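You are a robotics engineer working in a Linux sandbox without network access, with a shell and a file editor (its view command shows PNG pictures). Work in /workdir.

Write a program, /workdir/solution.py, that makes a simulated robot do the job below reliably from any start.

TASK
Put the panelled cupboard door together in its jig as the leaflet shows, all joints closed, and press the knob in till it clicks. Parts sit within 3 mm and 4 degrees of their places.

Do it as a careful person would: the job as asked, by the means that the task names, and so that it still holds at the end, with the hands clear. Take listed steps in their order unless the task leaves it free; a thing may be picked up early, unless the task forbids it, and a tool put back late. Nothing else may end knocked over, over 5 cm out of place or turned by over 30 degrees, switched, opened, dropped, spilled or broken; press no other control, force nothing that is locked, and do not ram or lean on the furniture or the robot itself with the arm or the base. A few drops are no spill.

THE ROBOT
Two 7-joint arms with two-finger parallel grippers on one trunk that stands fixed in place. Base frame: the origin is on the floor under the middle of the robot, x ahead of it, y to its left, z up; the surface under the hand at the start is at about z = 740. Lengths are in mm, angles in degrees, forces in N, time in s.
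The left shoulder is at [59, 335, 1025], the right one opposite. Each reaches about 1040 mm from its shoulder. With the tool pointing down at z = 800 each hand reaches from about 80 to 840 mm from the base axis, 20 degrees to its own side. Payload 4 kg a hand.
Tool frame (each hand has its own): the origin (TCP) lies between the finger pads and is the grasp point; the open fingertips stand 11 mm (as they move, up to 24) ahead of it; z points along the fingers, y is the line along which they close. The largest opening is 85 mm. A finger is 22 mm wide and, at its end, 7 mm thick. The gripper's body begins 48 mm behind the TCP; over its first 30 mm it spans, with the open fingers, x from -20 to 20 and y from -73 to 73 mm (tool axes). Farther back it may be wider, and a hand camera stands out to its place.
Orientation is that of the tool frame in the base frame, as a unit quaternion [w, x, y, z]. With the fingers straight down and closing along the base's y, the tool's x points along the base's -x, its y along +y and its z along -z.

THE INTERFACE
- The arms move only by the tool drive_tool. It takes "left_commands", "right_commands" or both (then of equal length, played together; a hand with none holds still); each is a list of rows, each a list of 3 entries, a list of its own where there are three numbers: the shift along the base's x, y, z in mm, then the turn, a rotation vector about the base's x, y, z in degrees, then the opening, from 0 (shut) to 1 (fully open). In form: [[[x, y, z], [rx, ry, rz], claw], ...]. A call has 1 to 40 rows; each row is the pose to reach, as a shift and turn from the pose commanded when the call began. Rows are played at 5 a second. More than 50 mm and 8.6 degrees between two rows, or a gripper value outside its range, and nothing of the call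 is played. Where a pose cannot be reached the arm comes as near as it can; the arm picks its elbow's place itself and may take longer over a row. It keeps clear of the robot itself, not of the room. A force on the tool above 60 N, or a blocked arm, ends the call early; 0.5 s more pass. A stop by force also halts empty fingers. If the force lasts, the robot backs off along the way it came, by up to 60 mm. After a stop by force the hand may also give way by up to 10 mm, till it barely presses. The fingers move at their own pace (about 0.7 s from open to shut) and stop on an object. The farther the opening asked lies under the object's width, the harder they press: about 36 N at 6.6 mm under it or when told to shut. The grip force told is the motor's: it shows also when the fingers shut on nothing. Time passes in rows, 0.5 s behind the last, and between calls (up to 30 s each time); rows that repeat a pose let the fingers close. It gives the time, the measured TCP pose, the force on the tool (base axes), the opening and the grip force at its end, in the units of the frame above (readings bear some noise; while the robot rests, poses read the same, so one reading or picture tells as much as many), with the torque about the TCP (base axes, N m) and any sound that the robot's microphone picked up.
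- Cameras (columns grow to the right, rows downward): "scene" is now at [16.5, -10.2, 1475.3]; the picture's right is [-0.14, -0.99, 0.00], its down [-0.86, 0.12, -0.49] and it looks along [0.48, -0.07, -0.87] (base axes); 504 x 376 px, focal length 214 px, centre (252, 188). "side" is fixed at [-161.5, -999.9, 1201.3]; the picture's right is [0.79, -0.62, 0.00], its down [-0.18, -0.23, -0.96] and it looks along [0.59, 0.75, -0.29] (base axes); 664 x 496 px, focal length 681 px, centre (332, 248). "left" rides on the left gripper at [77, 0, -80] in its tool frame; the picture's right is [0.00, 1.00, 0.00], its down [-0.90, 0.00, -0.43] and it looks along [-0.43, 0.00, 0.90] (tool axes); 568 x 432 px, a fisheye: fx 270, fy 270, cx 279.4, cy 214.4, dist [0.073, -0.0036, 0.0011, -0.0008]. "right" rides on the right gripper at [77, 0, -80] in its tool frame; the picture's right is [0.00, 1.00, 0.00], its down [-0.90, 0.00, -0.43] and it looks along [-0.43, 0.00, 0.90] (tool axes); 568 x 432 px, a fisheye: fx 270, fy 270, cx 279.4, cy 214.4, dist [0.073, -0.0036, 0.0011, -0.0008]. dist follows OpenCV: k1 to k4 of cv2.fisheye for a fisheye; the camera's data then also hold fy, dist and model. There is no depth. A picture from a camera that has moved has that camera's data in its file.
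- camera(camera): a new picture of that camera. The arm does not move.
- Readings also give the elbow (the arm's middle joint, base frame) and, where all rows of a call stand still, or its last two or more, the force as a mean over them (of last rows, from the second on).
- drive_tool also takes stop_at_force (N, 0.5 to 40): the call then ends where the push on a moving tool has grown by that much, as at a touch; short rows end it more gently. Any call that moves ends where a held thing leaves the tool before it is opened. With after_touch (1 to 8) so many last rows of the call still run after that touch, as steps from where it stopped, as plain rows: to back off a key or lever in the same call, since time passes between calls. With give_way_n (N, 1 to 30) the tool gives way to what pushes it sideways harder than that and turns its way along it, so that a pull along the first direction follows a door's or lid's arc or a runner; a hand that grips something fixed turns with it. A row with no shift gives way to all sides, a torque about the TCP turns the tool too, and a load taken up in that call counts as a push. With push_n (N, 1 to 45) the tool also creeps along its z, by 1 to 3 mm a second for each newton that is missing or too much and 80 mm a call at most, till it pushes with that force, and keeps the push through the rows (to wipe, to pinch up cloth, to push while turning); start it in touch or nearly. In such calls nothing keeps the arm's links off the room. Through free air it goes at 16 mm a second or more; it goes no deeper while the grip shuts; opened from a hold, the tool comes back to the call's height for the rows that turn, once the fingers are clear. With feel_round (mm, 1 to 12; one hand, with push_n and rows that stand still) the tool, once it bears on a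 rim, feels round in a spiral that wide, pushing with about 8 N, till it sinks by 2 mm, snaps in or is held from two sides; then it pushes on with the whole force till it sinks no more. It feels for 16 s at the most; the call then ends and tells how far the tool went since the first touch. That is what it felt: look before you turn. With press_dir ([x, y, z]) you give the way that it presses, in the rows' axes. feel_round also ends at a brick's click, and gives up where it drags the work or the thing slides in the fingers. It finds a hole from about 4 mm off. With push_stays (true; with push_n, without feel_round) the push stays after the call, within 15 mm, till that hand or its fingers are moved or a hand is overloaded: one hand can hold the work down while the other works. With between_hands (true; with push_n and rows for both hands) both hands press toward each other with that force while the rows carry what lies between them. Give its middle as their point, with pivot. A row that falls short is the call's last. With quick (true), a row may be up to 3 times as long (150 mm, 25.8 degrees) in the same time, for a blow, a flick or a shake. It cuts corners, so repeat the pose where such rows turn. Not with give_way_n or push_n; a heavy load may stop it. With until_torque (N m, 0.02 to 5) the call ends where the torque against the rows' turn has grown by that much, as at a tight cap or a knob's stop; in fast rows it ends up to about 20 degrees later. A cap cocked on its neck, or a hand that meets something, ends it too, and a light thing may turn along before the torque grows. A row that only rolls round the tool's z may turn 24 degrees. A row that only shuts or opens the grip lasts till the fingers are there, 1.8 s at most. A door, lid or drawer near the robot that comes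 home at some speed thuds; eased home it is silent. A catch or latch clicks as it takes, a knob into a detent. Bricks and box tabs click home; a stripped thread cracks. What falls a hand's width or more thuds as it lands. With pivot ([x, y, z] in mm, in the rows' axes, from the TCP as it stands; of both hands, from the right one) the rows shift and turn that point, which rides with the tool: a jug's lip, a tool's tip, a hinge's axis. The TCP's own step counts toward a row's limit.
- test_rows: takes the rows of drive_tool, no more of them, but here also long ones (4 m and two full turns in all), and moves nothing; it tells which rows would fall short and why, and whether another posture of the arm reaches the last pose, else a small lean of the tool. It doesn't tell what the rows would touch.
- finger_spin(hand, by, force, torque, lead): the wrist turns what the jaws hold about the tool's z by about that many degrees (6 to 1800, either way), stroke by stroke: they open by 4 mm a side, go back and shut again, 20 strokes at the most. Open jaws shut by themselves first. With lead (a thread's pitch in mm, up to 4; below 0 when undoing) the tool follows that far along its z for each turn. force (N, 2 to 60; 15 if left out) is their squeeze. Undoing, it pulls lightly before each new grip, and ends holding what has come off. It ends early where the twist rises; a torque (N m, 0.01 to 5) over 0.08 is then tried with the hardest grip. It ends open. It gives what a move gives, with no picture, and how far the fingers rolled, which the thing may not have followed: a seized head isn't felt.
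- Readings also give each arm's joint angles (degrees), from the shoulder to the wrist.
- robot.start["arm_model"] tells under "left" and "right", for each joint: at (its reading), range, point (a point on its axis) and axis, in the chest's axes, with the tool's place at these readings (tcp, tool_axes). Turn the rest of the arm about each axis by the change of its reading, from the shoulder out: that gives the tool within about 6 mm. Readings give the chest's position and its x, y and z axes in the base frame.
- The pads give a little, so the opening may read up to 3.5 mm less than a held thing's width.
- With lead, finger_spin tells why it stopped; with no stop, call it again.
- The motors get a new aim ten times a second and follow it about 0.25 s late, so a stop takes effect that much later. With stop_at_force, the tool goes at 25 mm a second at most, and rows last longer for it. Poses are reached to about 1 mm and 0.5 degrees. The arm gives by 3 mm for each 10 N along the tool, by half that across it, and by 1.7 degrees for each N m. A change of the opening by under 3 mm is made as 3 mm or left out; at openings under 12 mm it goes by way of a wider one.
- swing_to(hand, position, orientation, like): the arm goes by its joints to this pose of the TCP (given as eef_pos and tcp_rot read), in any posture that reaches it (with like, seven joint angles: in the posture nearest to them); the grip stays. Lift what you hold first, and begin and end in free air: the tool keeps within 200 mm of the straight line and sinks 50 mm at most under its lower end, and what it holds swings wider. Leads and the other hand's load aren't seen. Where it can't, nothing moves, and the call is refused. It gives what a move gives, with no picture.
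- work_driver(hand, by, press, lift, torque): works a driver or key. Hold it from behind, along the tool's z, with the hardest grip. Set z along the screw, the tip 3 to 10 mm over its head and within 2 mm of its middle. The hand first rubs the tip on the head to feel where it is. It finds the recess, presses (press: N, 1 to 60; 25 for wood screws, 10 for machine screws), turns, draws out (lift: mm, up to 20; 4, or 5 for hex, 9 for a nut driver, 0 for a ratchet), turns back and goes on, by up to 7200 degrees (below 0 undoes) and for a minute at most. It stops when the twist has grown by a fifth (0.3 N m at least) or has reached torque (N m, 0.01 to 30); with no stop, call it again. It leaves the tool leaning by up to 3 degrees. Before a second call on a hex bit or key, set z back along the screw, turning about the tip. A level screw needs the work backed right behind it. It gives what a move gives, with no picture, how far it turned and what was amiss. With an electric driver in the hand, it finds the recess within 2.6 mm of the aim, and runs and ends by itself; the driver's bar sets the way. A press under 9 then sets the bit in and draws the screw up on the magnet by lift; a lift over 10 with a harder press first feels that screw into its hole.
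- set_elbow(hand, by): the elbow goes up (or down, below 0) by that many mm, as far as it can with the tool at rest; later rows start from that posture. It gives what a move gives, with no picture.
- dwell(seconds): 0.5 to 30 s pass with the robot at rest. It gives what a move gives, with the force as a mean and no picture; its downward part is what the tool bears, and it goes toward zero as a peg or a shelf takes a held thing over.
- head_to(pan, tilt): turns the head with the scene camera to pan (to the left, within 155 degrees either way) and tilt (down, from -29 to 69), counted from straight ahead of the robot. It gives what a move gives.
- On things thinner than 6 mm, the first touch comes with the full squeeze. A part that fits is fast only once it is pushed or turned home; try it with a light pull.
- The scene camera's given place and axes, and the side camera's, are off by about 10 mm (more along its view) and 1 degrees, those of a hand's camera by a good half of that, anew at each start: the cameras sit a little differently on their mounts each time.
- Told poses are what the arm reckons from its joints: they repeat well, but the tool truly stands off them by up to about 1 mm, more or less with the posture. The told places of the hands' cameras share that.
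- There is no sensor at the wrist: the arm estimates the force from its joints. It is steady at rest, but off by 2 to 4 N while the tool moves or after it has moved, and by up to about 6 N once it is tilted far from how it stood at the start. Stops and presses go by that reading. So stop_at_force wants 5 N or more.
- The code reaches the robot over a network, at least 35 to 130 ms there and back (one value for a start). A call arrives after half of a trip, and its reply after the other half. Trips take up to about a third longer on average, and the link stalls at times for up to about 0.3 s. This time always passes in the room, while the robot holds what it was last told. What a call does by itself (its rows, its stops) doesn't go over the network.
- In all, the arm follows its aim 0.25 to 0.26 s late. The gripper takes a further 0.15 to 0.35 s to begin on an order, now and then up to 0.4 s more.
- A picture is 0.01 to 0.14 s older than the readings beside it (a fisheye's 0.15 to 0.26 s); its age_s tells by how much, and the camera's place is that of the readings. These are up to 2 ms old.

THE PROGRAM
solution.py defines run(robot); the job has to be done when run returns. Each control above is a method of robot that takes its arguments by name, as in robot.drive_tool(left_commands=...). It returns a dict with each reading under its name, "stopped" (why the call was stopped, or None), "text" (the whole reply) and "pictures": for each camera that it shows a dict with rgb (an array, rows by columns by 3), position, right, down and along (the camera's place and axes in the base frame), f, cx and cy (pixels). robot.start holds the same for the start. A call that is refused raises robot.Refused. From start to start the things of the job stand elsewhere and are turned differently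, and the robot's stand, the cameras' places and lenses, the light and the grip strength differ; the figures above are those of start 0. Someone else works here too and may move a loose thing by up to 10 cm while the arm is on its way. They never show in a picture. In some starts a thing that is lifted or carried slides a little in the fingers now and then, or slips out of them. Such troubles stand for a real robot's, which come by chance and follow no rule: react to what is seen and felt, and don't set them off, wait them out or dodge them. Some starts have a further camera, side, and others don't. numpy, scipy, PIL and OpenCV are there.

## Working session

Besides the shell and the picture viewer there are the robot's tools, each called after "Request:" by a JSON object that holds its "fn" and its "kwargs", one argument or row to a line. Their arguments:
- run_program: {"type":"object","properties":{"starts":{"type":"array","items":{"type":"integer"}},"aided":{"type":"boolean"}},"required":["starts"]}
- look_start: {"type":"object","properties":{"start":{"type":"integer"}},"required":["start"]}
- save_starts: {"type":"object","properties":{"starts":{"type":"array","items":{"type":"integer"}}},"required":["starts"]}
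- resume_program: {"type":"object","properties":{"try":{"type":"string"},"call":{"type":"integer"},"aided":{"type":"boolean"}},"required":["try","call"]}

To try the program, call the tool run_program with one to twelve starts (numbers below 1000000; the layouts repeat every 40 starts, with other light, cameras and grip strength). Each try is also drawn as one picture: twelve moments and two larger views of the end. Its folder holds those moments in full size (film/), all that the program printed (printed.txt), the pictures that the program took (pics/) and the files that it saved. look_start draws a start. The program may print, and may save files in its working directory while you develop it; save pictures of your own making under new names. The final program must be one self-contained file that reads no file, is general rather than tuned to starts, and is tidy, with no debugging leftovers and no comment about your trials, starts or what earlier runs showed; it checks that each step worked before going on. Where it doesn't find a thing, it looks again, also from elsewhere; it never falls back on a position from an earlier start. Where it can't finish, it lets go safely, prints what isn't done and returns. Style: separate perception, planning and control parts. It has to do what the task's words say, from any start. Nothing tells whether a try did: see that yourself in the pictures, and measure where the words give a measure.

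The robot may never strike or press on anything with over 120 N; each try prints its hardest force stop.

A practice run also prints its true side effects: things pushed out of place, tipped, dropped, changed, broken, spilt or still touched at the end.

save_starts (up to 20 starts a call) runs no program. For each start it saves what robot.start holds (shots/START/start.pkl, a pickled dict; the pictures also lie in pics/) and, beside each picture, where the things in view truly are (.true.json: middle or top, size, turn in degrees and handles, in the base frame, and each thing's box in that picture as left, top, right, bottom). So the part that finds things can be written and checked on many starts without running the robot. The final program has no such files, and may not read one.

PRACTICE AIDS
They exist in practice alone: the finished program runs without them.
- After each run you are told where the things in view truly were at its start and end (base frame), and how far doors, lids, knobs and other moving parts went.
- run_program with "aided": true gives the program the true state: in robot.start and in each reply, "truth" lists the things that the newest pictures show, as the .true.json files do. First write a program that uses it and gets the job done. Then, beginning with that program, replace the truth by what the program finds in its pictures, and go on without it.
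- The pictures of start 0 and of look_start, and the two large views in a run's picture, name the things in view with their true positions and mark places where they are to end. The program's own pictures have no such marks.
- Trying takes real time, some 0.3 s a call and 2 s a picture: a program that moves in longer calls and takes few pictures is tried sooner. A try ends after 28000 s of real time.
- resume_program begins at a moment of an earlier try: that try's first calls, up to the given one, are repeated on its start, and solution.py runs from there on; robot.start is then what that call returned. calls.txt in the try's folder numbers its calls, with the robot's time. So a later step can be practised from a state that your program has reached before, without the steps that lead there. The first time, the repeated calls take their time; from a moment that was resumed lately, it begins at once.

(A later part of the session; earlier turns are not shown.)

```bash
cd /workdir; cat /tmp/mock_all.txt | cut -c1-230; cat runs/021_start41/log.txt | cut -c1-260; cat /tmp/t.py
```

```text
0 clock 495 swings 75 cpu 18 lays ['knob'] hand 2 noway 4 nopost 0 costs ['2.5', '0.0', '0.5', '0.9', '0.0', '0.1', '2.2', '0.0'] [] 
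1 clock 535 swings 81 cpu 36 lays ['knob'] hand 2 noway 4 nopost 0 costs ['2.5', '0.0', '0.1', '0.9', '0.0', '0.1', '2.6', '0.0'] [] 
2 clock 483 swings 68 cpu 18 lays ['end rail', 'knob'] hand 2 noway 3 nopost 0 costs ['2.4', '0.1', '0.2', '2.4', '0.0', '0.0', '2.4', '0.0'] [] 
3 clock 486 swings 72 cpu 28 lays ['knob'] hand 2 noway 4 nopost 0 costs ['2.0', '0.1', '0.8', '1.1', '0.0', '0.0', '2.6', '0.1'] [] 
4 clock 477 swings 67 cpu 17 lays ['knob'] hand 3 noway 3 nopost 0 costs ['2.5', '0.0', '0.1', '0.3', '1.2', '10.7', '3.0', '0.0'] [] 
5 clock 471 swings 68 cpu 15 lays ['knob'] hand 2 noway 4 nopost 0 costs ['2.0', '0.0', '0.5', '0.7', '0.0', '0.1', '2.5', '0.0'] [] 
6 clock 480 swings 68 cpu 22 lays ['end rail', 'knob'] hand 2 noway 3 nopost 0 costs ['2.4', '0.0', '0.0', '0.0', '0.1', '0.3', '2.4', '0.0'] [] 
7 clock 504 swings 73 cpu 20 lays ['knob', 'end rail'] hand 2 noway 3 nopost 0 costs ['2.0', '0.0', '0.0', '0.0', '0.0', '0.1', '2.4', '0.0'] [] 
8 clock 573 swings 89 cpu 20 lays ['knob', 'end rail'] hand 2 noway 4 nopost 0 costs ['2.4', '0.0', '0.4', '0.0', '0.2', '1.4', '2.6', '0.0'] [] 
9 clock 504 swings 76 cpu 18 lays ['knob'] hand 2 noway 6 nopost 0 costs ['2.6', '0.0', '0.4', '4.6', '0.0', '0.1', '2.5', '0.0'] [] 
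10 clock 495 swings 71 cpu 20 lays ['middle rail', 'knob'] hand 2 noway 3 nopost 0 costs ['2.4', '0.0', '0.2', '0.4', '0.0', '0.0', '2.5', '0.0'] [] 
11 clock 507 swings 77 cpu 23 lays ['knob'] hand 2 noway 4 nopost 0 costs ['2.5', '0.6', '0.8', '1.2', '0.0', '0.0', '2.5', '0.0'] [] 
12 clock 524 swings 81 cpu 22 lays ['knob'] hand 2 noway 5 nopost 0 costs ['2.5', '0.4', '0.6', '1.2', '0.0', '0.0', '2.5', '0.0'] [] 
13 clock 465 swings 67 cpu 15 lays ['knob'] hand 2 noway 3 nopost 0 costs ['2.0', '0.1', '0.1', '0.4', '0.7', '3.5', '2.8', '0.0'] [] 
14 clock 528 swings 79 cpu 22 lays ['end rail', 'knob'] hand 2 noway 4 nopost 0 costs ['2.4', '0.0', '0.1', '0.2', '0.1', '0.8', '2.7', '0.0'] [] 
15 clock 512 swings 78 cpu 18 lays ['knob'] hand 2 noway 4 nopost 0 costs ['2.3', '0.0', '0.3', '0.8', '0.1', '0.8', '2.2', '0.0'] [] 
16 clock 490 swings 70 cpu 17 lays ['knob'] hand 3 noway 4 nopost 0 costs ['2.1', '0.0', '0.1', '1.2', '1.2', '10.7', '3.3', '0.0'] [] 
17 clock 520 swings 81 cpu 20 lays ['knob'] hand 2 noway 6 nopost 0 costs ['2.0', '0.1', '0.1', '0.1', '0.0', '0.0', '2.5', '0.0'] [] 
18 clock 451 swings 63 cpu 19 lays ['knob'] hand 2 noway 5 nopost 0 costs ['2.5', '0.1', '0.4', '1.2', '0.0', '0.0', '2.5', '0.0'] [] 
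19 clock 470 swings 68 cpu 17 lays ['knob'] hand 2 noway 3 nopost 0 costs ['2.5', '0.0', '0.1', '0.9', '0.0', '0.1', '2.4', '0.0'] [] 
20 clock 528 swings 83 cpu 17 lays ['knob'] hand 2 noway 5 nopost 0 costs ['2.4', '0.0', '0.2', '0.4', '0.0', '0.1', '2.5', '0.0'] [] 
21 clock 513 swings 78 cpu 19 lays ['knob'] hand 2 noway 6 nopost 0 costs ['2.4', '0.0', '0.0', '0.3', '0.1', '0.8', '2.8', '0.0'] [] 
22 clock 468 swings 67 cpu 16 lays ['knob'] hand 2 noway 3 nopost 0 costs ['2.0', '0.0', '0.2', '0.3', '0.2', '1.4', '2.5', '0.0'] [] 
23 clock 515 swings 77 cpu 23 lays ['end rail', 'knob'] hand 2 noway 5 nopost 0 costs ['2.5', '0.0', '0.8', '0.4', '0.0', '0.0', '2.2', '0.0'] [] 
24 clock 493 swings 73 cpu 26 lays ['knob'] hand 2 noway 5 nopost 0 costs ['2.5', '0.1', '0.5', '2.3', '0.0', '0.0', '2.5', '0.0'] [] 
25 clock 464 swings 63 cpu 34 lays ['drilled stile', 'knob'] hand 2 noway 2 nopost 0 costs ['2.5', '0.1', '0.2', '1.0', '1.3', '2.1', '2.2', '0.0'] [] 
26 clock 462 swings 67 cpu 14 lays ['knob'] hand 2 noway 3 nopost 0 costs ['2.4', '0.0', '0.1', '0.3', '1.3', '2.1', '2.9', '0.0'] [] 
27 clock 521 swings 77 cpu 22 lays ['end rail', 'knob'] hand 2 noway 4 nopost 0 costs ['1.9', '0.0', '0.0', '0.2', '0.1', '0.2', '2.4', '0.0'] [] 
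28 clock 534 swings 78 cpu 32 lays ['middle rail', 'knob'] hand 2 noway 4 nopost 0 costs ['2.0', '0.0', '0.3', '1.6', '0.0', '0.0', '2.2', '0.0'] [] 
29 clock 534 swings 85 cpu 18 lays ['knob'] hand 2 noway 6 nopost 0 costs ['2.0', '0.1', '0.6', '0.8', '0.0', '0.1', '2.6', '0.0'] [] 
30 clock 509 swings 75 cpu 19 lays ['end rail', 'knob'] hand 2 noway 5 nopost 0 costs ['2.0', '0.0', '0.3', '0.0', '0.0', '0.1', '2.2', '0.0'] [] 
31 clock 501 swings 76 cpu 18 lays ['knob'] hand 2 noway 5 nopost 0 costs ['2.0', '0.0', '1.0', '3.2', '0.0', '0.0', '2.5', '0.0'] [] 
32 clock 435 swings 59 cpu 15 lays ['knob'] hand 2 noway 3 nopost 0 costs ['2.5', '0.0', '0.6', '0.6', '0.0', '0.1', '2.3', '0.0'] [] 
33 clock 483 swings 70 cpu 20 lays ['knob'] hand 2 noway 3 nopost 0 costs ['2.5', '0.2', '0.5', '1.5', '0.0', '0.1', '2.1', '0.1'] [] 
34 clock 483 swings 69 cpu 19 lays ['knob'] hand 2 noway 3 nopost 0 costs ['2.5', '0.0', '0.2', '0.5', '0.0', '0.1', '2.2', '0.0'] [] 
35 clock 476 swings 70 cpu 16 lays ['knob'] hand 2 noway 4 nopost 0 costs ['2.4', '0.0', '0.1', '0.1', '0.0', '0.1', '2.3', '0.0'] [] 
36 clock 484 swings 70 cpu 82 lays [] hand 2 noway 5 nopost 0 costs ['1.9', '0.0', '0.2', '1.5', '0.2', '1.4', '2.9'] ['TROUBLE no knob can be taken '] FAIL no knob can be taken
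37 clock 484 swings 71 cpu 16 lays ['knob'] hand 2 noway 5 nopost 0 costs ['2.4', '0.1', '0.4', '0.8', '0.0', '0.0', '2.2', '0.0'] [] 
38 clock 468 swings 68 cpu 15 lays ['knob'] hand 2 noway 4 nopost 0 costs ['2.0', '0.1', '0.3', '1.5', '0.0', '0.1', '2.2', '0.0'] [] 
39 clock 503 swings 77 cpu 19 lays ['knob'] hand 2 noway 5 nopost 0 costs ['2.0', '0.0', '0.4', '1.6', '0.0', '0.0', '2.2', '0.0'] [] 
[ 29]   no way right [576.  -8. 923.] [ 578. -115.  862.] [ 0.26  0.76 -0.6 ]
[ 29]   no way right [576.  -8. 923.] [504. -83. 836.] [ 0.71  0.56 -0.44]
[ 45]   no way left [577. 135. 862.] [504. 103. 836.] [ 0.71 -0.56 -0.44]
[ 53] calibrate 0.89 11 [618.1   11.46 740.  ] [-0.    0.    0.23] [array([ 3.36,  0.55, -0.27,  0.07, -0.78,  0.39]), array([ 6.15, -2.01, -9.6 , -0.03, -0.16, -0.39])]
[ 53]   snap 53
[ 58]   post [-0.35 -0.42  0.84] [-0.34 -0.41  0.85]
[ 67]   post [-0.29  0.36  0.89] [-0.34  0.41  0.85]
[ 67]   likeliest knob [558.3  135.31 754.07]
[ 70]   post [-0.7   0.03  0.72] [-0.71  0.    0.71]
[ 75]   post [-0.29 -0.7   0.65] [-0.19 -0.72  0.67]
[ 79]   post [ 0.27 -0.19  0.94] [ 0.3  -0.17  0.94]
[ 84]   post [0.27 0.16 0.95] [0.3  0.17 0.94]
[ 88] TROUBLE the right hand did not get through (it fell short) (last fit 0.47 181)
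[ 93]   STOPPED: stopped (right hand): the force on the tool passed its limit at 66 N (the readings are from after the stop); the commanded pose is now the measured one
[ 93] TROUBLE the right hand did not get through (stopped (right hand): the force on the tool passed its limit at 66 N (the readings are from after the stop); the commanded pose is now the measured one) (last fit 0.47 181)
[ 93] cpu 12 clock [167.5] pics 21
import pickle,sys,numpy as np
np.set_printoptions(precision=1,suppress=True,linewidth=200)
run=sys.argv[1]; start,tape=pickle.load(open(f'/workdir/runs/{run}/tape.pkl','rb'))
for n in eval(sys.argv[2]):
    nm,k,r=tape[n-1]
    if isinstance(r,tuple): print(n,nm,r); continue
    hs=[h for h in('left','right') if h+'_commands' in k or k.get('hand')==h or k.get('camera')==h]
    s=''
    for h in hs:
        if h+'_commands' in k: c=k[h+'_commands']; s+=f' {h} rows{len(c)} {np.array(c[-1][0])} c{c[-1][2]:.2f}'
        if h+'_eef_pos' in r: s+=f" -> {np.array(r[h+'_eef_pos'])} gap {r[h+'_finger_gap']} ff {r[h+'_finger_force']} F {r[h+'_contact_force']} Tq {r[h+'_torque']}"
    print(n,nm,k.get('stop_at_force',''),s,'t',r.get('clock'),(r.get('stopped') or '')[:110],r.get('heard') or '')
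```

```bash
cd /workdir; cat runs/021_start57/log.txt | cut -c1-260; cat /tmp/v.py; cat dev/replay.py
```

```text
[ 30]   no way right [ 574. -109.  924.] [ 576. -215.  862.] [ 0.26  0.76 -0.6 ]
[ 30]   no way right [ 574. -109.  924.] [ 502. -183.  836.] [ 0.71  0.56 -0.44]
[ 59] calibrate 0.93 12 [619.03 -90.16 740.  ] [0.  0.  0.1] [array([ 1.39,  3.06, -1.03,  0.38, -0.63,  0.15]), array([ 6.42,  2.  ,  3.97, -0.14, -0.4 , -0.43])]
[ 59]   snap 59
[ 64]   post [-0.31 -0.39  0.87] [-0.34 -0.41  0.85]
[ 64]   no way left [542. -85. 913.] [694. -65. 808.] [ 0.52 -0.2  -0.83]
[ 72]   post [-0.31  0.35  0.88] [-0.34  0.41  0.85]
[ 72]   likeliest knob [754.8  -60.4  753.16]
[ 75]   post [-0.69  0.01  0.73] [-0.71  0.    0.71]
[ 79]   post [-0.21 -0.7   0.69] [-0.19 -0.72  0.67]
[ 82]   post [ 0.27 -0.16  0.95] [ 0.3  -0.17  0.94]
[ 87]   post [0.26 0.19 0.95] [0.3  0.17 0.94]
[ 93] TROUBLE the right hand did not get through (it fell short) (last fit 0.46 179)
[100]   STOPPED: stopped (right hand): the force on the tool passed its limit at 60 N (the readings are from after the stop); the commanded pose is now the measured one
[100] TROUBLE the right hand did not get through (stopped (right hand): the force on the tool passed its limit at 60 N (the readings are from after the stop); the commanded pose is now the measured one) (last fit 0.46 179)
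[100] cpu 14 clock [194.7] pics 22
import pickle,sys,numpy as np,cv2
run=sys.argv[1]; start,tape=pickle.load(open(f'/workdir/runs/{run}/tape.pkl','rb'))
a,b=int(sys.argv[2]),int(sys.argv[3]); step=int(sys.argv[4]) if len(sys.argv)>4 else 1
ims=[]
for n in range(a,b+1):
    nm,k,r=tape[n-1]
    if nm=='camera':
        im=np.asarray(r['pictures'][k['camera']]['rgb'])[::-1,::-1].copy(); cv2.putText(im,f"{n} {k['camera']}",(5,20),0,0.7,(255,0,0),2); ims.append(im)
ims=ims[::step][:6]
while len(ims)%3: ims.append(ims[0]*0)
cv2.imwrite('/tmp/o.png',np.concatenate([np.concatenate(ims[i:i+3],1) for i in range(0,len(ims),3)])[:,:,::-1])
"""replay(run_dir, upto) -> namespace, joiner : replays a tape through the run's own solution.py"""
import pickle, os, sys
class Stop(BaseException): pass
class Player:
    class Refused(Exception): pass
    def __init__(s, start, tape, upto): s.start, s.tape, s.upto, s.n = start, tape, upto, 0
    def __getattr__(s, name):
        def f(**kw):
            if s.n >= s.upto or s.n >= len(s.tape): raise Stop()
            nm, k, rep = s.tape[s.n]; s.n += 1
            if nm != name: raise RuntimeError(f'tape diverged at {s.n}: {nm} vs {name}')
            if isinstance(rep, tuple): raise s.Refused(rep[1])
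            return rep
        return f
def replay(run, upto=10**9, code=None, patch=None):
    os.environ['REPLAY'] = '1'
    G = {'__name__': 'sol'}
    exec(compile(open(code or f'/workdir/runs/{run}/solution.py').read(), 'sol', 'exec'), G)
    for line in open('/workdir/dev/dbg.py').read().split('\n')[:0]: pass
    exec('\n'.join(l for l in open('/workdir/dev/dbg.py').read().split('\n') if not l.startswith('for _f in')), G)
    if patch: exec(patch, G)
    start, tape = pickle.load(open(f'/workdir/runs/{run}/tape.pkl', 'rb'))
    rec = G['_Rec'](Player(start, tape, upto)); J = G['Joiner'](rec)
    G['J'] = J; G['TAPE'] = tape
    try: J.work()
    except Stop: pass
    except G['Trouble'] as e: print('trouble', e)
    return G
```

```bash
cd /workdir; cat src/p2_perception.py | sed -n 1,400p
```

```text
# =============================================================================
# Perception
# =============================================================================

class Lens:
    """What is learnt about one hand camera: how it sits on its mount, and its colour cast."""

    def __init__(self):
        self.mount = np.zeros(6)
        self.gains = np.ones(3, np.float32)


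class View:
    """One picture of a hand camera, with the hands that stood in it."""

    def __init__(self, picture, lens, hands):
        self.lens, self.hands = lens, hands
        self.raw = np.asarray(picture["rgb"])
        self.told = frame(picture["right"], picture["along"], picture["position"])
        self.focal = np.array([picture["f"], picture.get("fy", picture["f"])], float)
        self.centre = np.array([picture["cx"], picture["cy"]], float)
        self.dist = np.array(picture["dist"], float)
        self.offset = np.zeros(6)

    @property
    def T(self):
        return self.told @ twist(self.lens.mount) @ twist(self.offset)

    def colours(self, blur=0.6):
        return cv2.GaussianBlur(self.raw.astype(np.float32) * self.lens.gains, (0, 0), blur)

    def pixels(self, local):
        """Where points, given in the camera's frame, show in the fisheye picture."""
        radius = np.hypot(local[..., 0], local[..., 1]) + 1e-9
        angle = np.arctan2(radius, local[..., 2])
        bent = angle * np.polyval(np.r_[self.dist[::-1], 1], np.minimum(angle, 1.4) ** 2)
        return self.centre + self.focal * local[..., :2] * (bent / radius)[..., None]

    def project(self, points):
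        return self.pixels(apply(inv(self.T), points))

    def covers(self, pixels, border=5):
        height, width = self.raw.shape[:2]
        inside = (pixels > border).all(-1) & (pixels < (width - border, height - border)).all(-1)
        return inside & (np.linalg.norm((pixels - self.centre) / self.focal, axis=-1) < 1.12)

    def sees(self, points, bodies=(), own=None):
        """Which points are in the picture with neither a hand nor one of the bodies before them."""
        seen = self.covers(self.project(points))
        for body in list(self.hands) + list(bodies):
            margin = 2.5 if body.kind == "hand" else 0.0 if body is own else 0.4
            seen[seen] = ~hidden(points[seen], self.T[:3, 3], body, margin)
        return seen


def hidden(points, eye, body, margin):
    """Which points lie behind the body as seen from the eye."""
    to_body = inv(body.T)
    points, eye = apply(to_body, points), apply(to_body, eye)
    rays = points - eye
    nearest = eye + rays * np.clip(-(rays @ eye) / (rays * rays).sum(1), 0, 1)[:, None]
    open_rays = np.flatnonzero(np.linalg.norm(nearest, axis=1) < body.shape.radius + 2 * margin)
    result = np.zeros(len(points), bool)
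    for solid in body.shape.solids:
        if not len(open_rays):
            break
        behind = solid.hides(points[open_rays], eye, margin)
        result[open_rays[behind]] = True
        open_rays = open_rays[~behind]
    return result


def lookup(image, pixels):
    """The image's values at pixel places of any array shape."""
    flat = pixels.reshape(-1, 2).astype(np.float32)
    padded = np.pad(flat, ((0, -len(flat) % 1024), (0, 0))).reshape(-1, 1024, 2)
    values = cv2.remap(image, padded, None, cv2.INTER_LINEAR, borderMode=cv2.BORDER_REPLICATE)
    return values.reshape((-1,) + image.shape[2:])[:len(flat)].reshape(pixels.shape[:-1] + image.shape[2:])


def warmth(rgb):
    """0 on the grey bench, 1 on any wood."""
    return np.clip(((rgb[..., 0] - rgb[..., 2]) / (rgb.sum(-1) + 24) - 0.04) / 0.11, 0, 1)


def redness(rgb):
    """Hue of a warm colour: about 0.2 for yellow, 0.5 for oak and ash, 0.8 for walnut."""
    return (rgb[..., 0] - rgb[..., 1]) / np.maximum(rgb[..., 0] - rgb[..., 2], 6)


# ---- Fitting the models' edges to pictures ----------------------------------

class Free:
    """Bodies that a fit may move as one, with their spread along and about a frame's axes."""

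    def __init__(self, bodies, spread, axes=None):
        self.bodies = [bodies] if isinstance(bodies, Body) else list(bodies)
        self.axes = shift(self.bodies[0].position) if axes is None else axes
        self.spread = np.array(spread, float)
        self.starts = [body.T for body in self.bodies]
        self.value = np.zeros(6)
        self.match = self.proof = self.count = 0
        self.error = self.spread

    def set(self, value):
        self.value = value
        motion = self.axes @ twist(value) @ inv(self.axes)
        for body, start in zip(self.bodies, self.starts):
            body.T = motion @ start


def on_bench(place, yaw):
    """The spread of a thing that can only slide and turn on the bench."""
    return place, place, 0.01, 0.003, 0.003, yaw


class Edges:
    """The visible edge points of one body in one view, and how the picture changes across them."""

    STEP = 0.5

    def __init__(self, view, colours, body, scene, reach):
        shape, to_camera = body.shape, inv(view.T)
        sight = unit(apply(inv(body.T), view.T[:3, 3]) - shape.points)
        facing = np.sort([(shape.left * sight).sum(1), (shape.right * sight).sum(1)], axis=0)
        outline = facing[0] < 0
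        pick = np.flatnonzero((facing[1] > 0) & (outline | shape.creases & (facing[0] > 0.12)))
        outward = unit(shape.left + shape.right)
        probes = apply(body.T, shape.points[pick] + 0.15 * outward[pick])
        pick = pick[view.sees(probes, [b for b in scene if b is not body] + [body], body)]
        self.points, self.outline = apply(body.T, shape.points[pick]), outline[pick]
        self.local = apply(to_camera, self.points)
        self.rotation = to_camera[:3, :3]
        self.pixels = view.pixels(self.local)
        slope = np.stack([view.pixels(self.local + 0.1 * axis) - self.pixels for axis in np.eye(3)], -1) / 0.1
        turned_axes = (self.rotation @ body.T[:3, :3]).T
        tangents = np.einsum("nij,nj->ni", slope, shape.tangents[pick] @ turned_axes)
        self.weight = np.clip(np.linalg.norm(tangents, axis=1) / 1.2, 0.05, 1)
        tangents = unit(tangents)
        normals = tangents[:, ::-1] * (1, -1)
        away = np.einsum("nij,nj->ni", slope, outward[pick] @ turned_axes)
        self.normals = normals * np.where((normals * away).sum(1) < 0, -1, 1)[:, None]
        self.gradient = np.einsum("ni,nij->nj", self.normals, slope)
        self.offsets = np.arange(-reach, reach + 0.01, self.STEP)
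        self.strength = np.zeros((0, len(self.offsets)))
        if len(pick):
            self.measure(colours, tangents)

    def measure(self, colours, tangents):
        offsets = np.r_[self.offsets[0] - self.STEP, self.offsets, self.offsets[-1] + self.STEP]
        places = (self.pixels[:, None, None] + offsets[None, :, None, None] * self.normals[:, None, None]
                  + np.arange(-2, 3)[None, None, :, None] * tangents[:, None, None])
        rgb = lookup(colours, places).mean(2)
        grey, tint, warm = rgb.mean(-1), rgb[..., 0] - rgb[..., 2], warmth(rgb)
        change = np.hypot(grey[:, 2:] - grey[:, :-2], tint[:, 2:] - tint[:, :-2])
        self.strength = change / (ndimage.uniform_filter1d(grey, 9, axis=1)[:, 1:-1] + 25)
        self.leaves_wood = (warm[:, :-2] - warm[:, 2:]) * self.outline[:, None]

    def by_body(self, free):
        """Pixels that each point moves along its normal for each of the body's six freedoms."""
        gradient = self.gradient @ self.rotation @ free.axes[:3, :3]
        arm = apply(inv(free.axes), self.points) - free.value[:3]
        return np.hstack([gradient, np.radians(np.cross(arm, gradient))])

    def by_camera(self):
        return -np.hstack([self.gradient, np.radians(np.cross(self.local, self.gradient))])

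    def evidence(self):
        """How much each place along each normal looks like the edge that is sought."""
        return np.minimum(self.strength / 0.10, 1) + np.clip(self.leaves_wood / 0.25, -0.7, 1)

    def peaks(self):
        """Sub-pixel places and strengths of the edges along each normal."""
        before, here, after = self.strength[:, :-2], self.strength[:, 1:-1], self.strength[:, 2:]
        is_peak = (here > before) & (here >= after) & (here > 0.022) & (self.leaves_wood[:, 1:-1] > -0.12)
        places = self.offsets[1:-1] + self.STEP * 0.5 * (before - after) / np.minimum(before - 2 * here + after, -1e-9)
        return np.where(is_peak, places, 99.0), np.where(is_peak, np.minimum(here / 0.08, 1.5), 0.0)


def say(slopes, weights, spread):
    """Each edge point's share in fixing a pose; the few that alone fix some freedom count most."""
    scaled = slopes * spread
    leverage = weights * np.einsum("ni,ij,nj->n", scaled, np.linalg.inv(scaled.T @ (scaled * weights[:, None]) + np.eye(6)), scaled)
    return 0.6 * leverage / (leverage.sum() + 1e-9) + 0.4 * weights / (weights.sum() + 1e-9)


def best_move(edge_sets, slopes, spread, reach):
    """Search widely for the motion that lays the most edge points on edges of the pictures."""
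    slopes = np.concatenate(slopes)
    if len(slopes) < 8:
        return np.zeros(6)
    shares = say(slopes, np.concatenate([e.weight for e in edge_sets]), spread)
    drawn = np.searchsorted(np.cumsum(shares), np.linspace(0.001, 0.999, 500))
    evidence, slopes = np.concatenate([e.evidence() for e in edge_sets]).astype(np.float32)[drawn], slopes[drawn]
    rows, random = np.arange(len(slopes)), np.random.default_rng(0)
    best = np.zeros((1, 6))
    for scale, blur in ((1.0, 2.0), (0.4, 1.4), (0.16, 0.9), (0.06, 0.5)):
        soft = np.pad(ndimage.gaussian_filter1d(evidence, blur / Edges.STEP, axis=1), ((0, 0), (1, 1)))
        tried = np.repeat(best, 2400 // len(best), axis=0)
        tried = np.concatenate([best, tried + random.normal(size=tried.shape) * spread * scale])
        columns = np.clip(np.rint((tried @ slopes.T + reach) / Edges.STEP) + 1, 0, soft.shape[1] - 1)
        score = soft[rows, columns.astype(int)].mean(1) * (1 - 0.008 * ((tried / spread) ** 2).sum(1))
        best = tried[np.argsort(-score)[:24]]
    return best[0]


def search(views, free, scene, reach=16, scale=1.0):
    """Bring a body from a rough pose near enough for a fit."""
    sets = [Edges(view, view.colours(), body, scene, reach) for view in views for body in free.bodies]
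    sets = [e for e in sets if len(e.points)]
    if sets:
        free.set(free.value + best_move(sets, [e.by_body(free) for e in sets], free.spread * scale, reach))


def search_camera(view, bodies, scene, spread, reach=16):
    """Move a view's camera so that the bodies lie on their edges."""
    sets = [e for e in (Edges(view, view.colours(), body, scene, reach) for body in bodies) if len(e.points)]
    if sets:
        view.offset = view.offset + best_move(sets, [e.by_camera() for e in sets], np.array(spread), reach)


ARM_SPREAD = np.array([0.5, 0.5, 0.5, 0.12, 0.12, 0.12])
MOUNT_SPREAD = np.array([6.0, 6.0, 9.0, 1.0, 1.0, 1.0])


def fit(views, frees, scene, lenses=(), windows=(2.5, 1.5, 1.0)):
    """Adjust bodies, camera places and perhaps camera mounts till models and pictures agree.

    Each free body learns the number of its edge points, the share of them that found an edge
    (plainly as match, by their say as proof), and the likely error of its pose.
    """
    spreads = np.concatenate([f.spread for f in frees] + [ARM_SPREAD] * len(views) + [MOUNT_SPREAD] * len(lenses))
    colours = [view.colours() for view in views]
    for window in windows:
        slopes, places, strengths, weights, owners, scales = [], [], [], [], [], []
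        for v, view in enumerate(views):
            for f, free in enumerate(frees):
                for body in free.bodies:
                    edges = Edges(view, colours[v], body, scene, np.ceil(2 * window + 1))
                    if not len(edges.points):
                        continue
                    slope = np.zeros((len(edges.points), len(spreads) // 6, 6))
                    slope[:, f], slope[:, len(frees) + v] = edges.by_body(free), edges.by_camera()
                    if view.lens in lenses:
                        slope[:, len(frees) + len(views) + lenses.index(view.lens)] = edges.by_camera()
                    place, strength = edges.peaks()
                    slopes.append(slope.reshape(len(slope), -1))
                    places.append(place)
                    strengths.append(strength)
                    weights.append(edges.weight * np.where(edges.outline, 1.0, 0.5))
                    owners.append(np.full(len(slope), f))
                    scales.append(np.linalg.norm(edges.gradient, axis=1))
        if not slopes:
            return
        slopes, places, strengths, weights, owners, scales = map(
            np.concatenate, (slopes, places, strengths, weights, owners, scales))
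        values = np.concatenate([f.value for f in frees] + [v.offset for v in views] + [c.mount for c in lenses])
        change, rows = np.zeros(len(values)), np.arange(len(slopes))
        for width in window * np.array([1.0, 0.8, 0.6, 0.5, 0.4]):
            misses = places - (slopes @ change)[:, None]
            chosen = (strengths / (1 + (misses / width) ** 2) ** 2).argmax(1)
            miss = misses[rows, chosen]
            trust = weights * np.minimum(strengths[rows, chosen], 1) / (1 + (miss / width) ** 2) ** 2 / 0.6 ** 2
            stiffness = slopes.T @ (slopes * trust[:, None]) + np.diag(spreads ** -2)
            change += np.linalg.solve(stiffness, slopes.T @ (trust * miss) - (values + change) / spreads ** 2)
        values = (values + change).reshape(-1, 6)
        errors = np.sqrt(np.diag(np.linalg.inv(stiffness))).reshape(-1, 6)
        for f, free in enumerate(frees):
            free.set(values[f])
            mine = owners == f
            free.count, free.error = int(mine.sum()), errors[f]
            found = (np.abs(miss) < np.maximum(0.9, 0.6 * scales))[mine]
            free.match = float(found @ weights[mine] / (weights[mine].sum() + 1e-9))
            free.proof = float(found @ say(slopes[mine, 6 * f:6 * f + 6], weights[mine], free.spread))
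        for view, value in zip(views, values[len(frees):]):
            view.offset = value
        for lens, value in zip(lenses, values[len(frees) + len(views):]):
            lens.mount = value


def refit(views, free, others, scene, scale=1.0):
    """Fit a body from where it is thought to be, then after a wide search, which has to prove clearly better."""
    fit(views, [free] + others, scene)
    proof, value = free.proof, free.value
    search(views, free, scene, 24, scale)
    fit(views, [free] + others, scene)
    if free.proof < proof + 0.04:
        free.set(value)
        fit(views, [free] + others, scene, windows=(1.5, 1.0))


# ---- Finding things on the bench ---------------------------------------------

CELL = 2.0
MAP_X, MAP_Y = np.arange(230, 1010, CELL), np.arange(-680, 640, CELL)


def level_points(height):
    xs, ys = np.meshgrid(MAP_X, MAP_Y, indexing="ij")
    return np.stack([xs, ys, np.full(xs.shape, float(height))], -1)


def level_colours(view, height, bodies=()):
    """The picture laid on a level plane, and where it shows that plane."""
    points = level_points(height)
    coarse = points[::4, ::4]
    seen = view.sees(coarse.reshape(-1, 3), bodies).reshape(coarse.shape[:2])
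    seen = ndimage.binary_erosion(seen, border_value=1).repeat(4, 0).repeat(4, 1)[:len(MAP_X), :len(MAP_Y)]
    steep = np.linalg.norm(points[..., :2] - view.T[:2, 3], axis=-1) < 1.9 * (view.T[2, 3] - height)
    return lookup(view.colours(0.8), view.project(points)), seen & steep


def balance(lens, views):
    """Set a camera's gains so that the bench, which fills most of its pictures, comes out grey."""
    samples = []
    for view in views:
        rgb, seen = level_colours(view, BENCH)
        samples.append(rgb[seen & (np.abs(MAP_Y) < 330) & (np.abs(MAP_X - 600) < 220)[:, None]])
    samples = np.concatenate(samples)
    cast = np.median(samples / (samples.mean(1, keepdims=True) + 1), axis=0)
    lens.gains = (lens.gains * cast.mean() / cast).astype(np.float32)


class Slice:
    """What all views agree on at one height: wood shows only where it truly fills that level."""

    def __init__(self, views, height, bodies=()):
        layers = [level_colours(view, height, bodies) for view in views]
        rgb, seen = (np.array(part) for part in zip(*layers))
        self.seen = seen.any(0)
        warm = np.where(seen, warmth(rgb), 2.0)
        self.warm = np.where(self.seen, warm.min(0), 0).astype(np.float32)
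        self.rgb = (rgb * seen[..., None]).sum(0) / np.maximum(seen.sum(0), 1)[..., None]
        hue = redness(self.rgb)
        self.oak = (self.warm * np.clip((0.20 - np.abs(hue - 0.46)) / 0.05, 0, 1)).astype(np.float32)
        self.walnut = (self.warm * np.clip((hue - 0.58) / 0.05, 0, 1)).astype(np.float32)


def stencil(rectangles, rim, yaw):
    """A kernel that scores 1 where the rectangles (xs, ys) are filled and their rim is empty."""
    size = int((max(np.hypot(np.abs(xs).max(), np.abs(ys).max()) for xs, ys in rectangles) + rim) / CELL) + 2
    grid = np.stack(np.meshgrid(*[np.arange(-size, size + 1) * CELL] * 2, indexing="ij"), -1)
    local = grid @ turn(Z, yaw)[:2, :2]
    beyond = np.min([np.maximum(np.abs(local[..., 0] - np.mean(xs)) - np.ptp(xs) / 2,
                                np.abs(local[..., 1] - np.mean(ys)) - np.ptp(ys) / 2) for xs, ys in rectangles], 0)
    inner = np.clip(-beyond / CELL, 0, 1)
    outer = np.clip(beyond / CELL - 0.5, 0, 1) * (beyond < rim)
    return (inner / inner.sum() - outer / outer.sum()).astype(np.float32)


def best_matches(image, rectangles, yaws, count=1, rim=12.0, apart=25.0, least=0.4):
    """The places on a map that fit an outline best, as (score, pose on the floor)."""
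    scores = np.array([cv2.filter2D(image, -1, stencil(rectangles, rim, yaw), borderType=cv2.BORDER_CONSTANT)
                       for yaw in yaws])
    best, found, places = scores.max(0), [], level_points(0)
    while len(found) < count and best.max() > least:
        cell = np.unravel_index(best.argmax(), best.shape)
        T = shift(places[cell]) @ turn(Z, yaws[scores[(slice(None), *cell)].argmax()])
        found.append((float(best[cell]), T))
        best[footprint(T, rectangles, apart)] = 0
    return found


def footprint(T, rectangles, margin):
    """The map's cells within a margin of rectangles that lie at this pose."""
    local = apply(inv(T), level_points(T[2, 3]))
    return np.any([(np.abs(local[..., 0] - np.mean(xs)) < np.ptp(xs) / 2 + margin)
                   & (np.abs(local[..., 1] - np.mean(ys)) < np.ptp(ys) / 2 + margin) for xs, ys in rectangles], 0)


def outline(shape, first=0):
    return [((low[0], high[0]), (low[1], high[1])) for low, high in shape.boxes[first:]]


def find_jig(views):
    """A rough pose of the jig from views whose cameras are not yet calibrated."""
    layers = [level_colours(view, BENCH + JIG_TOP - 4) for view in views]
    wood = sum(warmth(rgb) * seen for rgb, seen in layers) / np.maximum(sum(seen for _, seen in layers), 1)
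    found = best_matches(wood.astype(np.float32), outline(SHAPES["jig"], 1), np.arange(-24, 25, 3.0), rim=20, least=0.3)
    return Body("jig", shift(Z * BENCH) @ found[0][1]) if found else None


def calibrate(views, jig, lenses):
    """Learn the cameras' mounts and the jig's pose from views of the jig from many sides."""
    free = Free(jig, on_bench(8, 2))
    for spread in ([6, 6, 8, 0.7, 0.7, 1.5], [2, 2, 3, 0.3, 0.3, 0.5]):
        for view in views:
            search_camera(view, [jig], [jig], spread)
        fit(views, [free], [jig], lenses, (2.5,))
        for view in views:
            view.offset = np.zeros(6)
    fit(views, [free], [jig], lenses)
    return free.match


FLAT = on_bench(3, 2.5)
RACKED = (1, 3, 0.1, 0.1, 1.2, 0.6)
SURE = 0.6
```

```bash
cd /workdir; cat src/p2_perception.py | sed -n 400,670p; cat dev/dbg.py
```

```text
SURE = 0.6


def nearest_views(views, body, things, count=6):
    """The views that show most of a body, and largest."""
    others = [thing for thing in things if thing is not body]
    points = apply(body.T, body.shape.skin[::len(body.shape.skin) // 24 + 1])
    worth = [view.sees(points, others).mean() / np.linalg.norm(view.T[:3, 3] - body.position) for view in views]
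    return [views[k] for k in np.argsort(worth)[::-1][:count] if worth[k] > 0]


def locate(views, body, things, spread, axes=None, reach=16):
    """Fit a body to the views from a rough pose; gives the share of its edges that were found."""
    views = nearest_views(views, body, things)
    free = Free(body, spread, axes)
    if reach:
        search(views, free, things, reach)
    fit(views, [free], things)
    return free.match if free.count > 20 else 0.0


def looseness(part):
    """How far a part may be from where it was last seen, by the way it rests."""
    if part.kind == "knob":
        return 2, 2, 0.3, 2, 2, 5
    if np.abs(part.T[2, :3]).max() < 0.999:
        return (2,) * 6
    return RACKED if part.kind == "panel" and abs(part.T[2, 2]) < 0.5 else FLAT


def likeliest(views, guesses, things, least=SURE):
    """Of several (body, spread, handicap) guesses, the body that fits best, if any does."""
    scored = [(locate(views, body, things, spread), handicap, body) for body, spread, handicap in guesses]
    scored = [(match - handicap, body) for match, handicap, body in scored if match > least]
    return max(scored, key=lambda pair: pair[0])[1] if scored else None


def find_furniture(views, scene):
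    """Find the shelf behind the jig and the rack beside it."""
    shelf = Body("shelf", scene.jig.T @ shift((210, 30, 0)))
    locate(views, shelf, [scene.jig], on_bench(10, 1))
    scene.furniture = [shelf]
    level = Slice(views, BENCH + RACK_TOP - 4)
    guesses = best_matches(level.oak, outline(SHAPES["rack"])[:1], np.arange(-20, 21, 5.0), count=3, least=0.3)
    for _, T in guesses:
        rack = Body("rack", shift(Z * BENCH) @ T)
        if locate(views, rack, scene.standing() + racked_panels(rack), on_bench(5, 2.5)) > SURE:
            scene.rack = rack
            return


def racked_panels(rack):
    return [Body("panel", rack.T @ frame(-Y, -X, (x, 0, RACK_FLOOR + PANEL_HEIGHT / 2))) for x in span(RACK_PITCH / 2)]


def bar_guesses(kind, T):
    """A bar whose outline is at T lies flat, or stands on its edge."""
    return [(Body(kind, shift(Z * (BENCH + THICKNESS / 2)) @ T), FLAT, 0.0),
            (Body(kind, shift(Z * (BENCH + WIDTH / 2)) @ T @ turn(X, 90)), FLAT, 0.05)]


def find_bars(views, image, kind, count, things):
    """Up to so many stiles or rails on a map of wood; what is found is wiped off the map."""
    found, shape = [], outline(SHAPES[kind])
    for _, T in best_matches(image, shape, np.arange(0, 180, 3.0), count + 2, apart=8, least=0.45):
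        if len(found) == count:
            break
        bar = likeliest(views, bar_guesses(kind, T), things + found, 0.78)
        if bar:
            found.append(bar)
            image[footprint(bar.T if abs(bar.T[2, 2]) > 0.7 else T, shape, 5)] = 0
    return found


KNOB_LYING = shift(Z * (BENCH + 14)) @ turn(Y, 14)


def knob_guesses(place):
    """A knob whose blot is at this place has its pin to some side, on the bench or on a ledge, or stands on its head."""
    centre = shift(np.r_[place[:2], 0])
    guesses = [(Body("knob", centre @ turn(Z, yaw) @ shift(-5 * X) @ KNOB_LYING @ turn(Y, -rise)), (3, 3, 1.5, 7, 7, 16), rise / 600)
               for yaw in range(0, 360, 45) for rise in (0, 28)]
    return guesses + [(Body("knob", centre @ shift(Z * (BENCH - HEAD_BACK)) @ turn(Y, -90)), (3, 3, 1, 3, 3, 1), 0.0)]


def blots(mask, least, most=np.inf):
    """The map's cells of each connected patch whose area lies between the bounds."""
    labels, count = ndimage.label(ndimage.binary_opening(mask))
    patches = [labels == k + 1 for k in range(count)]
    return sorted((p for p in patches if least < p.sum() * CELL ** 2 < most), key=np.sum, reverse=True)


def knob_places(level, unexplained):
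    patches = blots((level.warm > 0.35) & unexplained, 160, 1500)
    patches = [p for p in patches if level.walnut[p].mean() > 0.5 * level.warm[p].mean()]
    return [level_points(BENCH + 12)[patch].mean(0) for patch in patches]


def unexplained(scene, margin):
    """The part of the map, before the shelf's back, that no known thing covers."""
    free = np.broadcast_to((MAP_X < scene.jig.position[0] + 260)[:, None], (len(MAP_X), len(MAP_Y))).copy()
    for body in scene.things():
        for low, high in body.shape.boxes[body.kind == "jig":]:
            corners = apply(body.T, list(itertools.product(*zip(low, high))))
            if corners[:, 2].min() < BENCH + 30:
                free &= ~footprint(*floor_rectangle(corners), margin)
    return free


def floor_rectangle(points):
    """The smallest rectangle on the floor under the points, as a pose and an outline."""
    centre, size, angle = cv2.minAreaRect(points[:, :2].astype(np.float32))
    return shift((*centre, 0)) @ turn(Z, angle), [(span(size[0] / 2), span(size[1] / 2))]


def find_clutter(level, scene):
    """Boxes round everything coloured on the bench that is not a known thing."""
    clutter = []
    for patch in blots((level.warm > 0.4) & unexplained(scene, 9), 300):
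        T, [(xs, ys)] = floor_rectangle(level_points(0)[patch])
        solids = [block(span(xs[1] + 1), span(ys[1] + 1), (0, 24))]
        if min(xs[1], ys[1]) > 40:
            solids.append(block(span(xs[1] - 12), span(ys[1] - 12), (0, 48)))
        clutter.append(Body("clutter", shift(Z * BENCH) @ T, Shape(solids, has_edges=False)))
    return clutter


# ---- Finding a part that lies anyhow -----------------------------------------

VOXEL = 3.0


def edge_distances(rgb):
    """For each pixel, how many pixels away the nearest edge is."""
    scale = 1000 / 8 / (cv2.blur(rgb.mean(-1), (5, 5))[..., None] + 25)
    dx, dy = ((cv2.Sobel(rgb, -1, *order) * scale).astype(np.int16) for order in ((1, 0), (0, 1)))
    return cv2.distanceTransform(255 - cv2.Canny(dx, dy, 14, 28, L2gradient=True), cv2.DIST_L2, 5)


class Volume:
    """The space over the bench about a place: where all views leave room for wood, and where they show edges."""

    def __init__(self, views, place, radius, things, dark):
        counts = 3 * np.ceil(np.array([2 * radius, 2 * radius, 190]) / VOXEL / 3).astype(int)
        self.corner = np.r_[place[:2] - radius, BENCH - 1.5 * VOXEL]
        points = self.corner + VOXEL * np.moveaxis(np.indices(counts), 0, -1)
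        witnesses, denials, edges = np.zeros((3, *counts), np.float32)
        for view in views:
            coarse, pixels, rgb = points[1::3, 1::3, 1::3], view.project(points), view.colours(0.9)
            seen = view.sees(coarse.reshape(-1, 3)).reshape(coarse.shape[:3])
            seen = ndimage.binary_erosion(seen, border_value=1)
            seen[seen] = view.sees(coarse[seen] + Z * VOXEL, things)
            seen = seen.repeat(3, 0).repeat(3, 1).repeat(3, 2)
            wood = warmth(rgb) * np.clip((redness(rgb) - 0.56) / 0.06, 0, 1) if dark else warmth(rgb)
            size = np.linalg.norm(points - view.T[:3, 3], axis=-1) / view.focal[0]
            witnesses += seen
            denials += seen * np.clip(1 - 2 * lookup(cv2.dilate(wood, None), pixels), 0, 1)
            edges += seen * np.exp(-(lookup(edge_distances(rgb), pixels) * size / 2.2) ** 2)
        depth = np.min([outside(points, body) for body in things] + [points[..., 2] - BENCH], 0)
        self.room = np.where(depth < -1, -1, np.where(witnesses > 1, np.exp(-denials), 0.4)).astype(np.float32)
        self.fresh = (depth > 3) * (witnesses > 1) * ndimage.maximum_filter(self.room, 2)
        self.edges = self.fresh * (edges / (witnesses + 1)) ** 2

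    def read(self, field, rotations, places, points):
        """The mean of a field over the points of a body, for each of many poses."""
        cells = (rotations @ points.T + (places - self.corner)[..., None]) / VOXEL
        return ndimage.map_coordinates(field, cells.transpose(1, 0, 2), order=1).mean(1)

    def poses(self, shape, count=8):
        """The poses at which a shape lies best in the wood and on the edges, as (score, pose)."""
        random = np.random.default_rng(0)
        rims = shape.points[random.permutation(len(shape.points))[:70]]
        inner = random.uniform(*np.percentile(shape.skin, (0, 100), axis=0), (3000, 3))
        inner = inner[np.any([solid.holds(inner) for solid in shape.solids], 0)][:40]
        weights = (self.fresh * ndimage.gaussian_filter(self.edges, 5)).ravel().astype(float) + 1e-12
        cells = random.choice(len(weights), 200000, p=weights / weights.sum())
        places = self.corner + VOXEL * np.column_stack(np.unravel_index(cells, self.room.shape))
        rotations = Rotation.random(len(cells), random).as_matrix()
        scores = self.read(self.room, rotations, places, inner[:16])
        for blur, step, kept in ((2.0, 8.0, 2500), (1.0, 4.0, 800), (0.4, 1.5, 250)):
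            edges = ndimage.gaussian_filter(self.edges, blur) * (1 + blur) ** 1.5

            def score(rotations, places):
                return self.read(edges, rotations, places, rims) + 0.5 * self.read(self.room, rotations, places, inner)

            best = np.argsort(-scores)[:kept]
            rotations, places = rotations[best], places[best]
            scores = score(rotations, places)
            for _ in range(40):
                steps = random.normal(size=(kept, 6)) * step * random.uniform(0.1, 1, (kept, 1))
                tried = Rotation.from_rotvec(steps[:, 3:] * 1.6 / shape.radius).as_matrix() @ rotations, places + steps[:, :3]
                new = score(*tried)
                better = new > scores
                rotations[better], places[better], scores[better] = tried[0][better], tried[1][better], new[better]
        found = []
        for k in np.argsort(-scores):
            T = pose(rotations[k], places[k])
            if len(found) < count and all(outside(apply(T, rims), Body("part", other, shape)).max() > 5 for _, other in found):
                found.append((float(scores[k]), T))
        return found


def outside(points, body):
    """How far the points lie outside a body's boxes; below zero they are within."""
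    local = apply(inv(body.T), points)
    return np.min([np.maximum(low - local, local - high).max(-1) for low, high in body.shape.boxes], 0)


def find_stray(views, kind, place, things, fixtures):
    """A part of this kind near a place, however it lies or leans; None if none is made out."""
    shape = SHAPES[kind]
    views = nearest_views(views, Body(kind, shift(np.r_[place[:2], BENCH + 40])), things, 12)
    guesses = Volume(views, place, shape.radius + 85, things + fixtures, kind == "knob").poses(shape)
    return likeliest(views, [(Body(kind, T), (1.5, 1.5, 1.5) + (150 / shape.radius,) * 3, -score) for score, T in guesses], things)


# ---- Telling the parts apart -------------------------------------------------

def edge_face(bar, side, across):
    """Points on one of a bar's two long edges: stations along it by the given places across it."""
    reach = bar.shape.boxes[0, 1, 0] - 8
    grid = np.broadcast_arrays(np.linspace(-reach, reach, 24)[:, None], side * (WIDTH / 2 + 0.1), np.array(across)[None])
    return apply(bar.T, np.stack(grid, -1))


def groove_sign(views, bar, side, things):
    """Whether an edge is grooved (1) or plain (-1); 0 where no view shows it well enough."""
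    across = np.arange(-8, 8.1, 0.5)
    points, votes = edge_face(bar, side, across), []
    for view in views:
        pixels = view.project(points)
        along, over = unit(np.gradient(pixels[:, 16], axis=0)), pixels[:, -1] - pixels[:, 0]
        tall = np.abs(over[:, 0] * along[:, 1] - over[:, 1] * along[:, 0])
        good = (tall > 12) & view.sees(points[:, ::8].reshape(-1, 3), things, bar).reshape(len(points), -1).all(1)
        if good.sum() >= 6:
            shade = np.log(lookup(view.colours(0.4), pixels[good]).mean((0, 2)) + 6)
            votes.append((tall[good].mean(), groove_depth(across, shade)))
    if not votes:
        return 0
    depth = max(votes)[1]
    return 1 if depth > 0.3 else -1 if depth < 0.12 else 0


def groove_depth(across, shade):
    """How much darker the middle of an edge gets than the line between its lips."""
    lips = [shade[np.abs(across - place) <= 1].mean() for place in (-6, 6)]
    return float((np.interp(across, (-6, 6), lips) - shade)[np.abs(across) <= 3.5].max())


def hole_sign(views, stile, things):
    """Whether the stile, if it lies so, shows its hole (1), plainly does not (-1), or that is unseen (0)."""
    angles = np.radians(np.arange(0, 360, 45))
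    circle = np.column_stack([np.cos(angles), np.sin(angles), 0 * angles])
    points = apply(stile.T, HOLE_PLACE + 0.2 * Z + np.concatenate([1.2 * circle, 7.5 * circle]))
    shades = []
    for view in views:
        sight = view.T[:3, 3] - points.mean(0)
        if unit(sight) @ stile.T[:3, 2] > 0.5 and np.linalg.norm(sight) < 400 and view.sees(points, things, stile).all():
            grey = lookup(view.colours(0.4), view.project(points)).mean(1)
            shades.append(grey[:8].mean() / np.median(grey[8:]))
    return 0 if not shades else 1 if np.median(shades) < 0.75 else -1
import pickle,time,glob,os
for _f in sorted(glob.glob('/workdir/src/p[1-4]*.py')): exec(open(_f).read())
np.set_printoptions(precision=2,suppress=True,linewidth=170)
def qpose(rep,h):
    q=rep[h+'_tcp_rot']; return pose(Rotation.from_quat([q[1],q[2],q[3],q[0]]).as_matrix(),rep[h+'_eef_pos'])
def mkview(pic,rep,h,lenses):
    hands=[Body('hand',qpose(rep,k),hand_shape(min(85,round(rep[k+'_finger_gap'])),k==h)) for k in ('left','right')]
    return View(pic,lenses[h],hands)
def overlay(view,bodies,scene,sc=3,crop=True,pad=25,gain=1.4,rot=True):
    im=np.clip(view.raw*view.lens.gains*gain,0,255).astype(np.uint8)
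    im=cv2.resize(im,None,fx=sc,fy=sc,interpolation=cv2.INTER_CUBIC); allp=[]
    for b in bodies:
        e=Edges(view,view.colours(),b,scene,3)
        if not len(e.points): continue
        pl,st=e.peaks(); m=np.abs(pl).min(1); allp.append(e.pixels)
        for p,mm in zip(e.pixels,m):
            cv2.circle(im,tuple(np.round(((p+0.5)*sc-0.5)*16).astype(int)),14,(0,255,0) if mm<0.9 else (255,0,255),-1,cv2.LINE_AA,4)
    if crop and allp:
        p=np.concatenate(allp); lo=np.maximum((p.min(0)-pad)*sc,0).astype(int); hi=((p.max(0)+pad)*sc).astype(int)
        im=im[lo[1]:hi[1],lo[0]:hi[0]]
    return im[::-1,::-1] if rot else im
def sheet(f,ims,W=1600):
    rows=[];cur=[]
    for i in ims:
        if i.ndim==2: i=np.repeat((np.clip(i,0,1)*255).astype(np.uint8)[...,None],3,2)
        i=np.clip(i,0,255).astype(np.uint8)[:,:W]
        if sum(c.shape[1]+2 for c in cur)+i.shape[1]>W and cur: rows.append(cur);cur=[]
        cur.append(i)
    rows.append(cur); out=[]
    for r in rows:
        h=max(i.shape[0] for i in r); a=np.concatenate([np.pad(i,((0,h+2-i.shape[0]),(0,2),(0,0))) for i in r],1); out.append(a)
    w=max(a.shape[1] for a in out)
    cv2.imwrite(f,np.concatenate([np.pad(a,((0,0),(0,w-a.shape[1]),(0,0))) for a in out],0)[:,:,::-1])
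def load_survey(s):
    start,out=pickle.load(open(f'/workdir/runs/008_start{s}/views.pkl','rb'))
    L={'left':Lens(),'right':Lens()}
    V=[(tag,h,mkview(pic,rep,h,L)) for tag,h,rep,pic,_ in out]
    return start,L,V
import json
def truth(s):
    T={}
    for f in glob.glob(f'/workdir/shots/{s}/pics/*.true.json'):
        for t in json.load(open(f))['things']: T[(t['name'],tuple(t['centre']))]=t
    return list(T.values())
def truth_scene(s):
    T=truth(s); sc=Scene()
    pan=sorted([t['centre'] for t in T if 'panel' in t['name']])
    jx=round((pan[0][0]-13)/50)*50+18
    if len(pan)==1 and False: pass
    jy=pan[0][1]+275
    sc.jig=Body('jig',shift((jx,jy,740))); sc.rack=Body('rack',shift((jx+30,jy-275,740)))
    sc.furniture=[Body('shelf',shift((jx+210.6,jy+30,740)))]
    sc.clutter=[Body('clutter',shift((jx-45,jy-457,740)),Shape([block(span(182),span(87),(0,24)),block(span(169),span(74),(0,48))],has_edges=False)),obstacle('clutter',shift((jx-170,jy+120,740)),span(22),span(22),(0,24))]
    for x in (-5,65): sc.loose.append(Body('panel',frame(-Y,-X,(jx+x,jy-275,808.5))))
    for t in T:
        n=t['name']
        if 'stile' in n: sc.loose.append(Body('plain stile' if 'plain' in n else 'drilled stile',shift(t['centre'])@turn(Z,t['yaw'])))
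        elif 'rail' in n: sc.loose.append(Body('middle rail' if 'double' in n else 'end rail',shift(t['centre'])@turn(Z,t['yaw']-90)))
        elif 'knob' in n:
            for dy in (30,60,0,90,-30,120,-60,150,-90,180,210,240):
                R=turn(Z,t['yaw']+dy)@turn(Y,90-t['tilt']); k=Body('knob',shift(t['centre'])@R@shift((-10.5,0,0)))
                P=apply(k.T,np.concatenate([x.vertices for x in k.shape.solids]))
                if not any(x.holds(apply(inv(b.T),P)).sum()>3 for b in [sc.jig]+sc.clutter+sc.loose for x in b.shape.solids): break
            sc.loose.append(k)
    return sc
def unpack(c):
    def B(b):
        if b[0] in SHAPES: return Body(b[0],b[1].copy())
        return Body(b[0],b[1].copy(),Shape([block(*zip(*x)) for x in b[2]],has_edges=False))
    V=[]
    for d in c['views']:
        v=View.__new__(View); v.lens=Lens(); v.lens.mount,v.lens.gains=d['mount'],d['gains']; v.offset=np.zeros(6); v.hands=[B(b) for b in d['hands']]
        v.raw,v.told,v.focal,v.centre,v.dist=d['raw'],d['told'],d['focal'],d['centre'],d['dist']; V.append(v)
    part=B(c['part']); things=[B(b) for b in c['things']]; sc=Scene(); sc.jig=things[0]; sc.rack=things[1]; sc.furniture=[things[2]]
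    sc.door=dict(zip(c['door'],things[3:])); sc.loose=things[3+len(c['door']):]+[part]
    return V,part,sc
```

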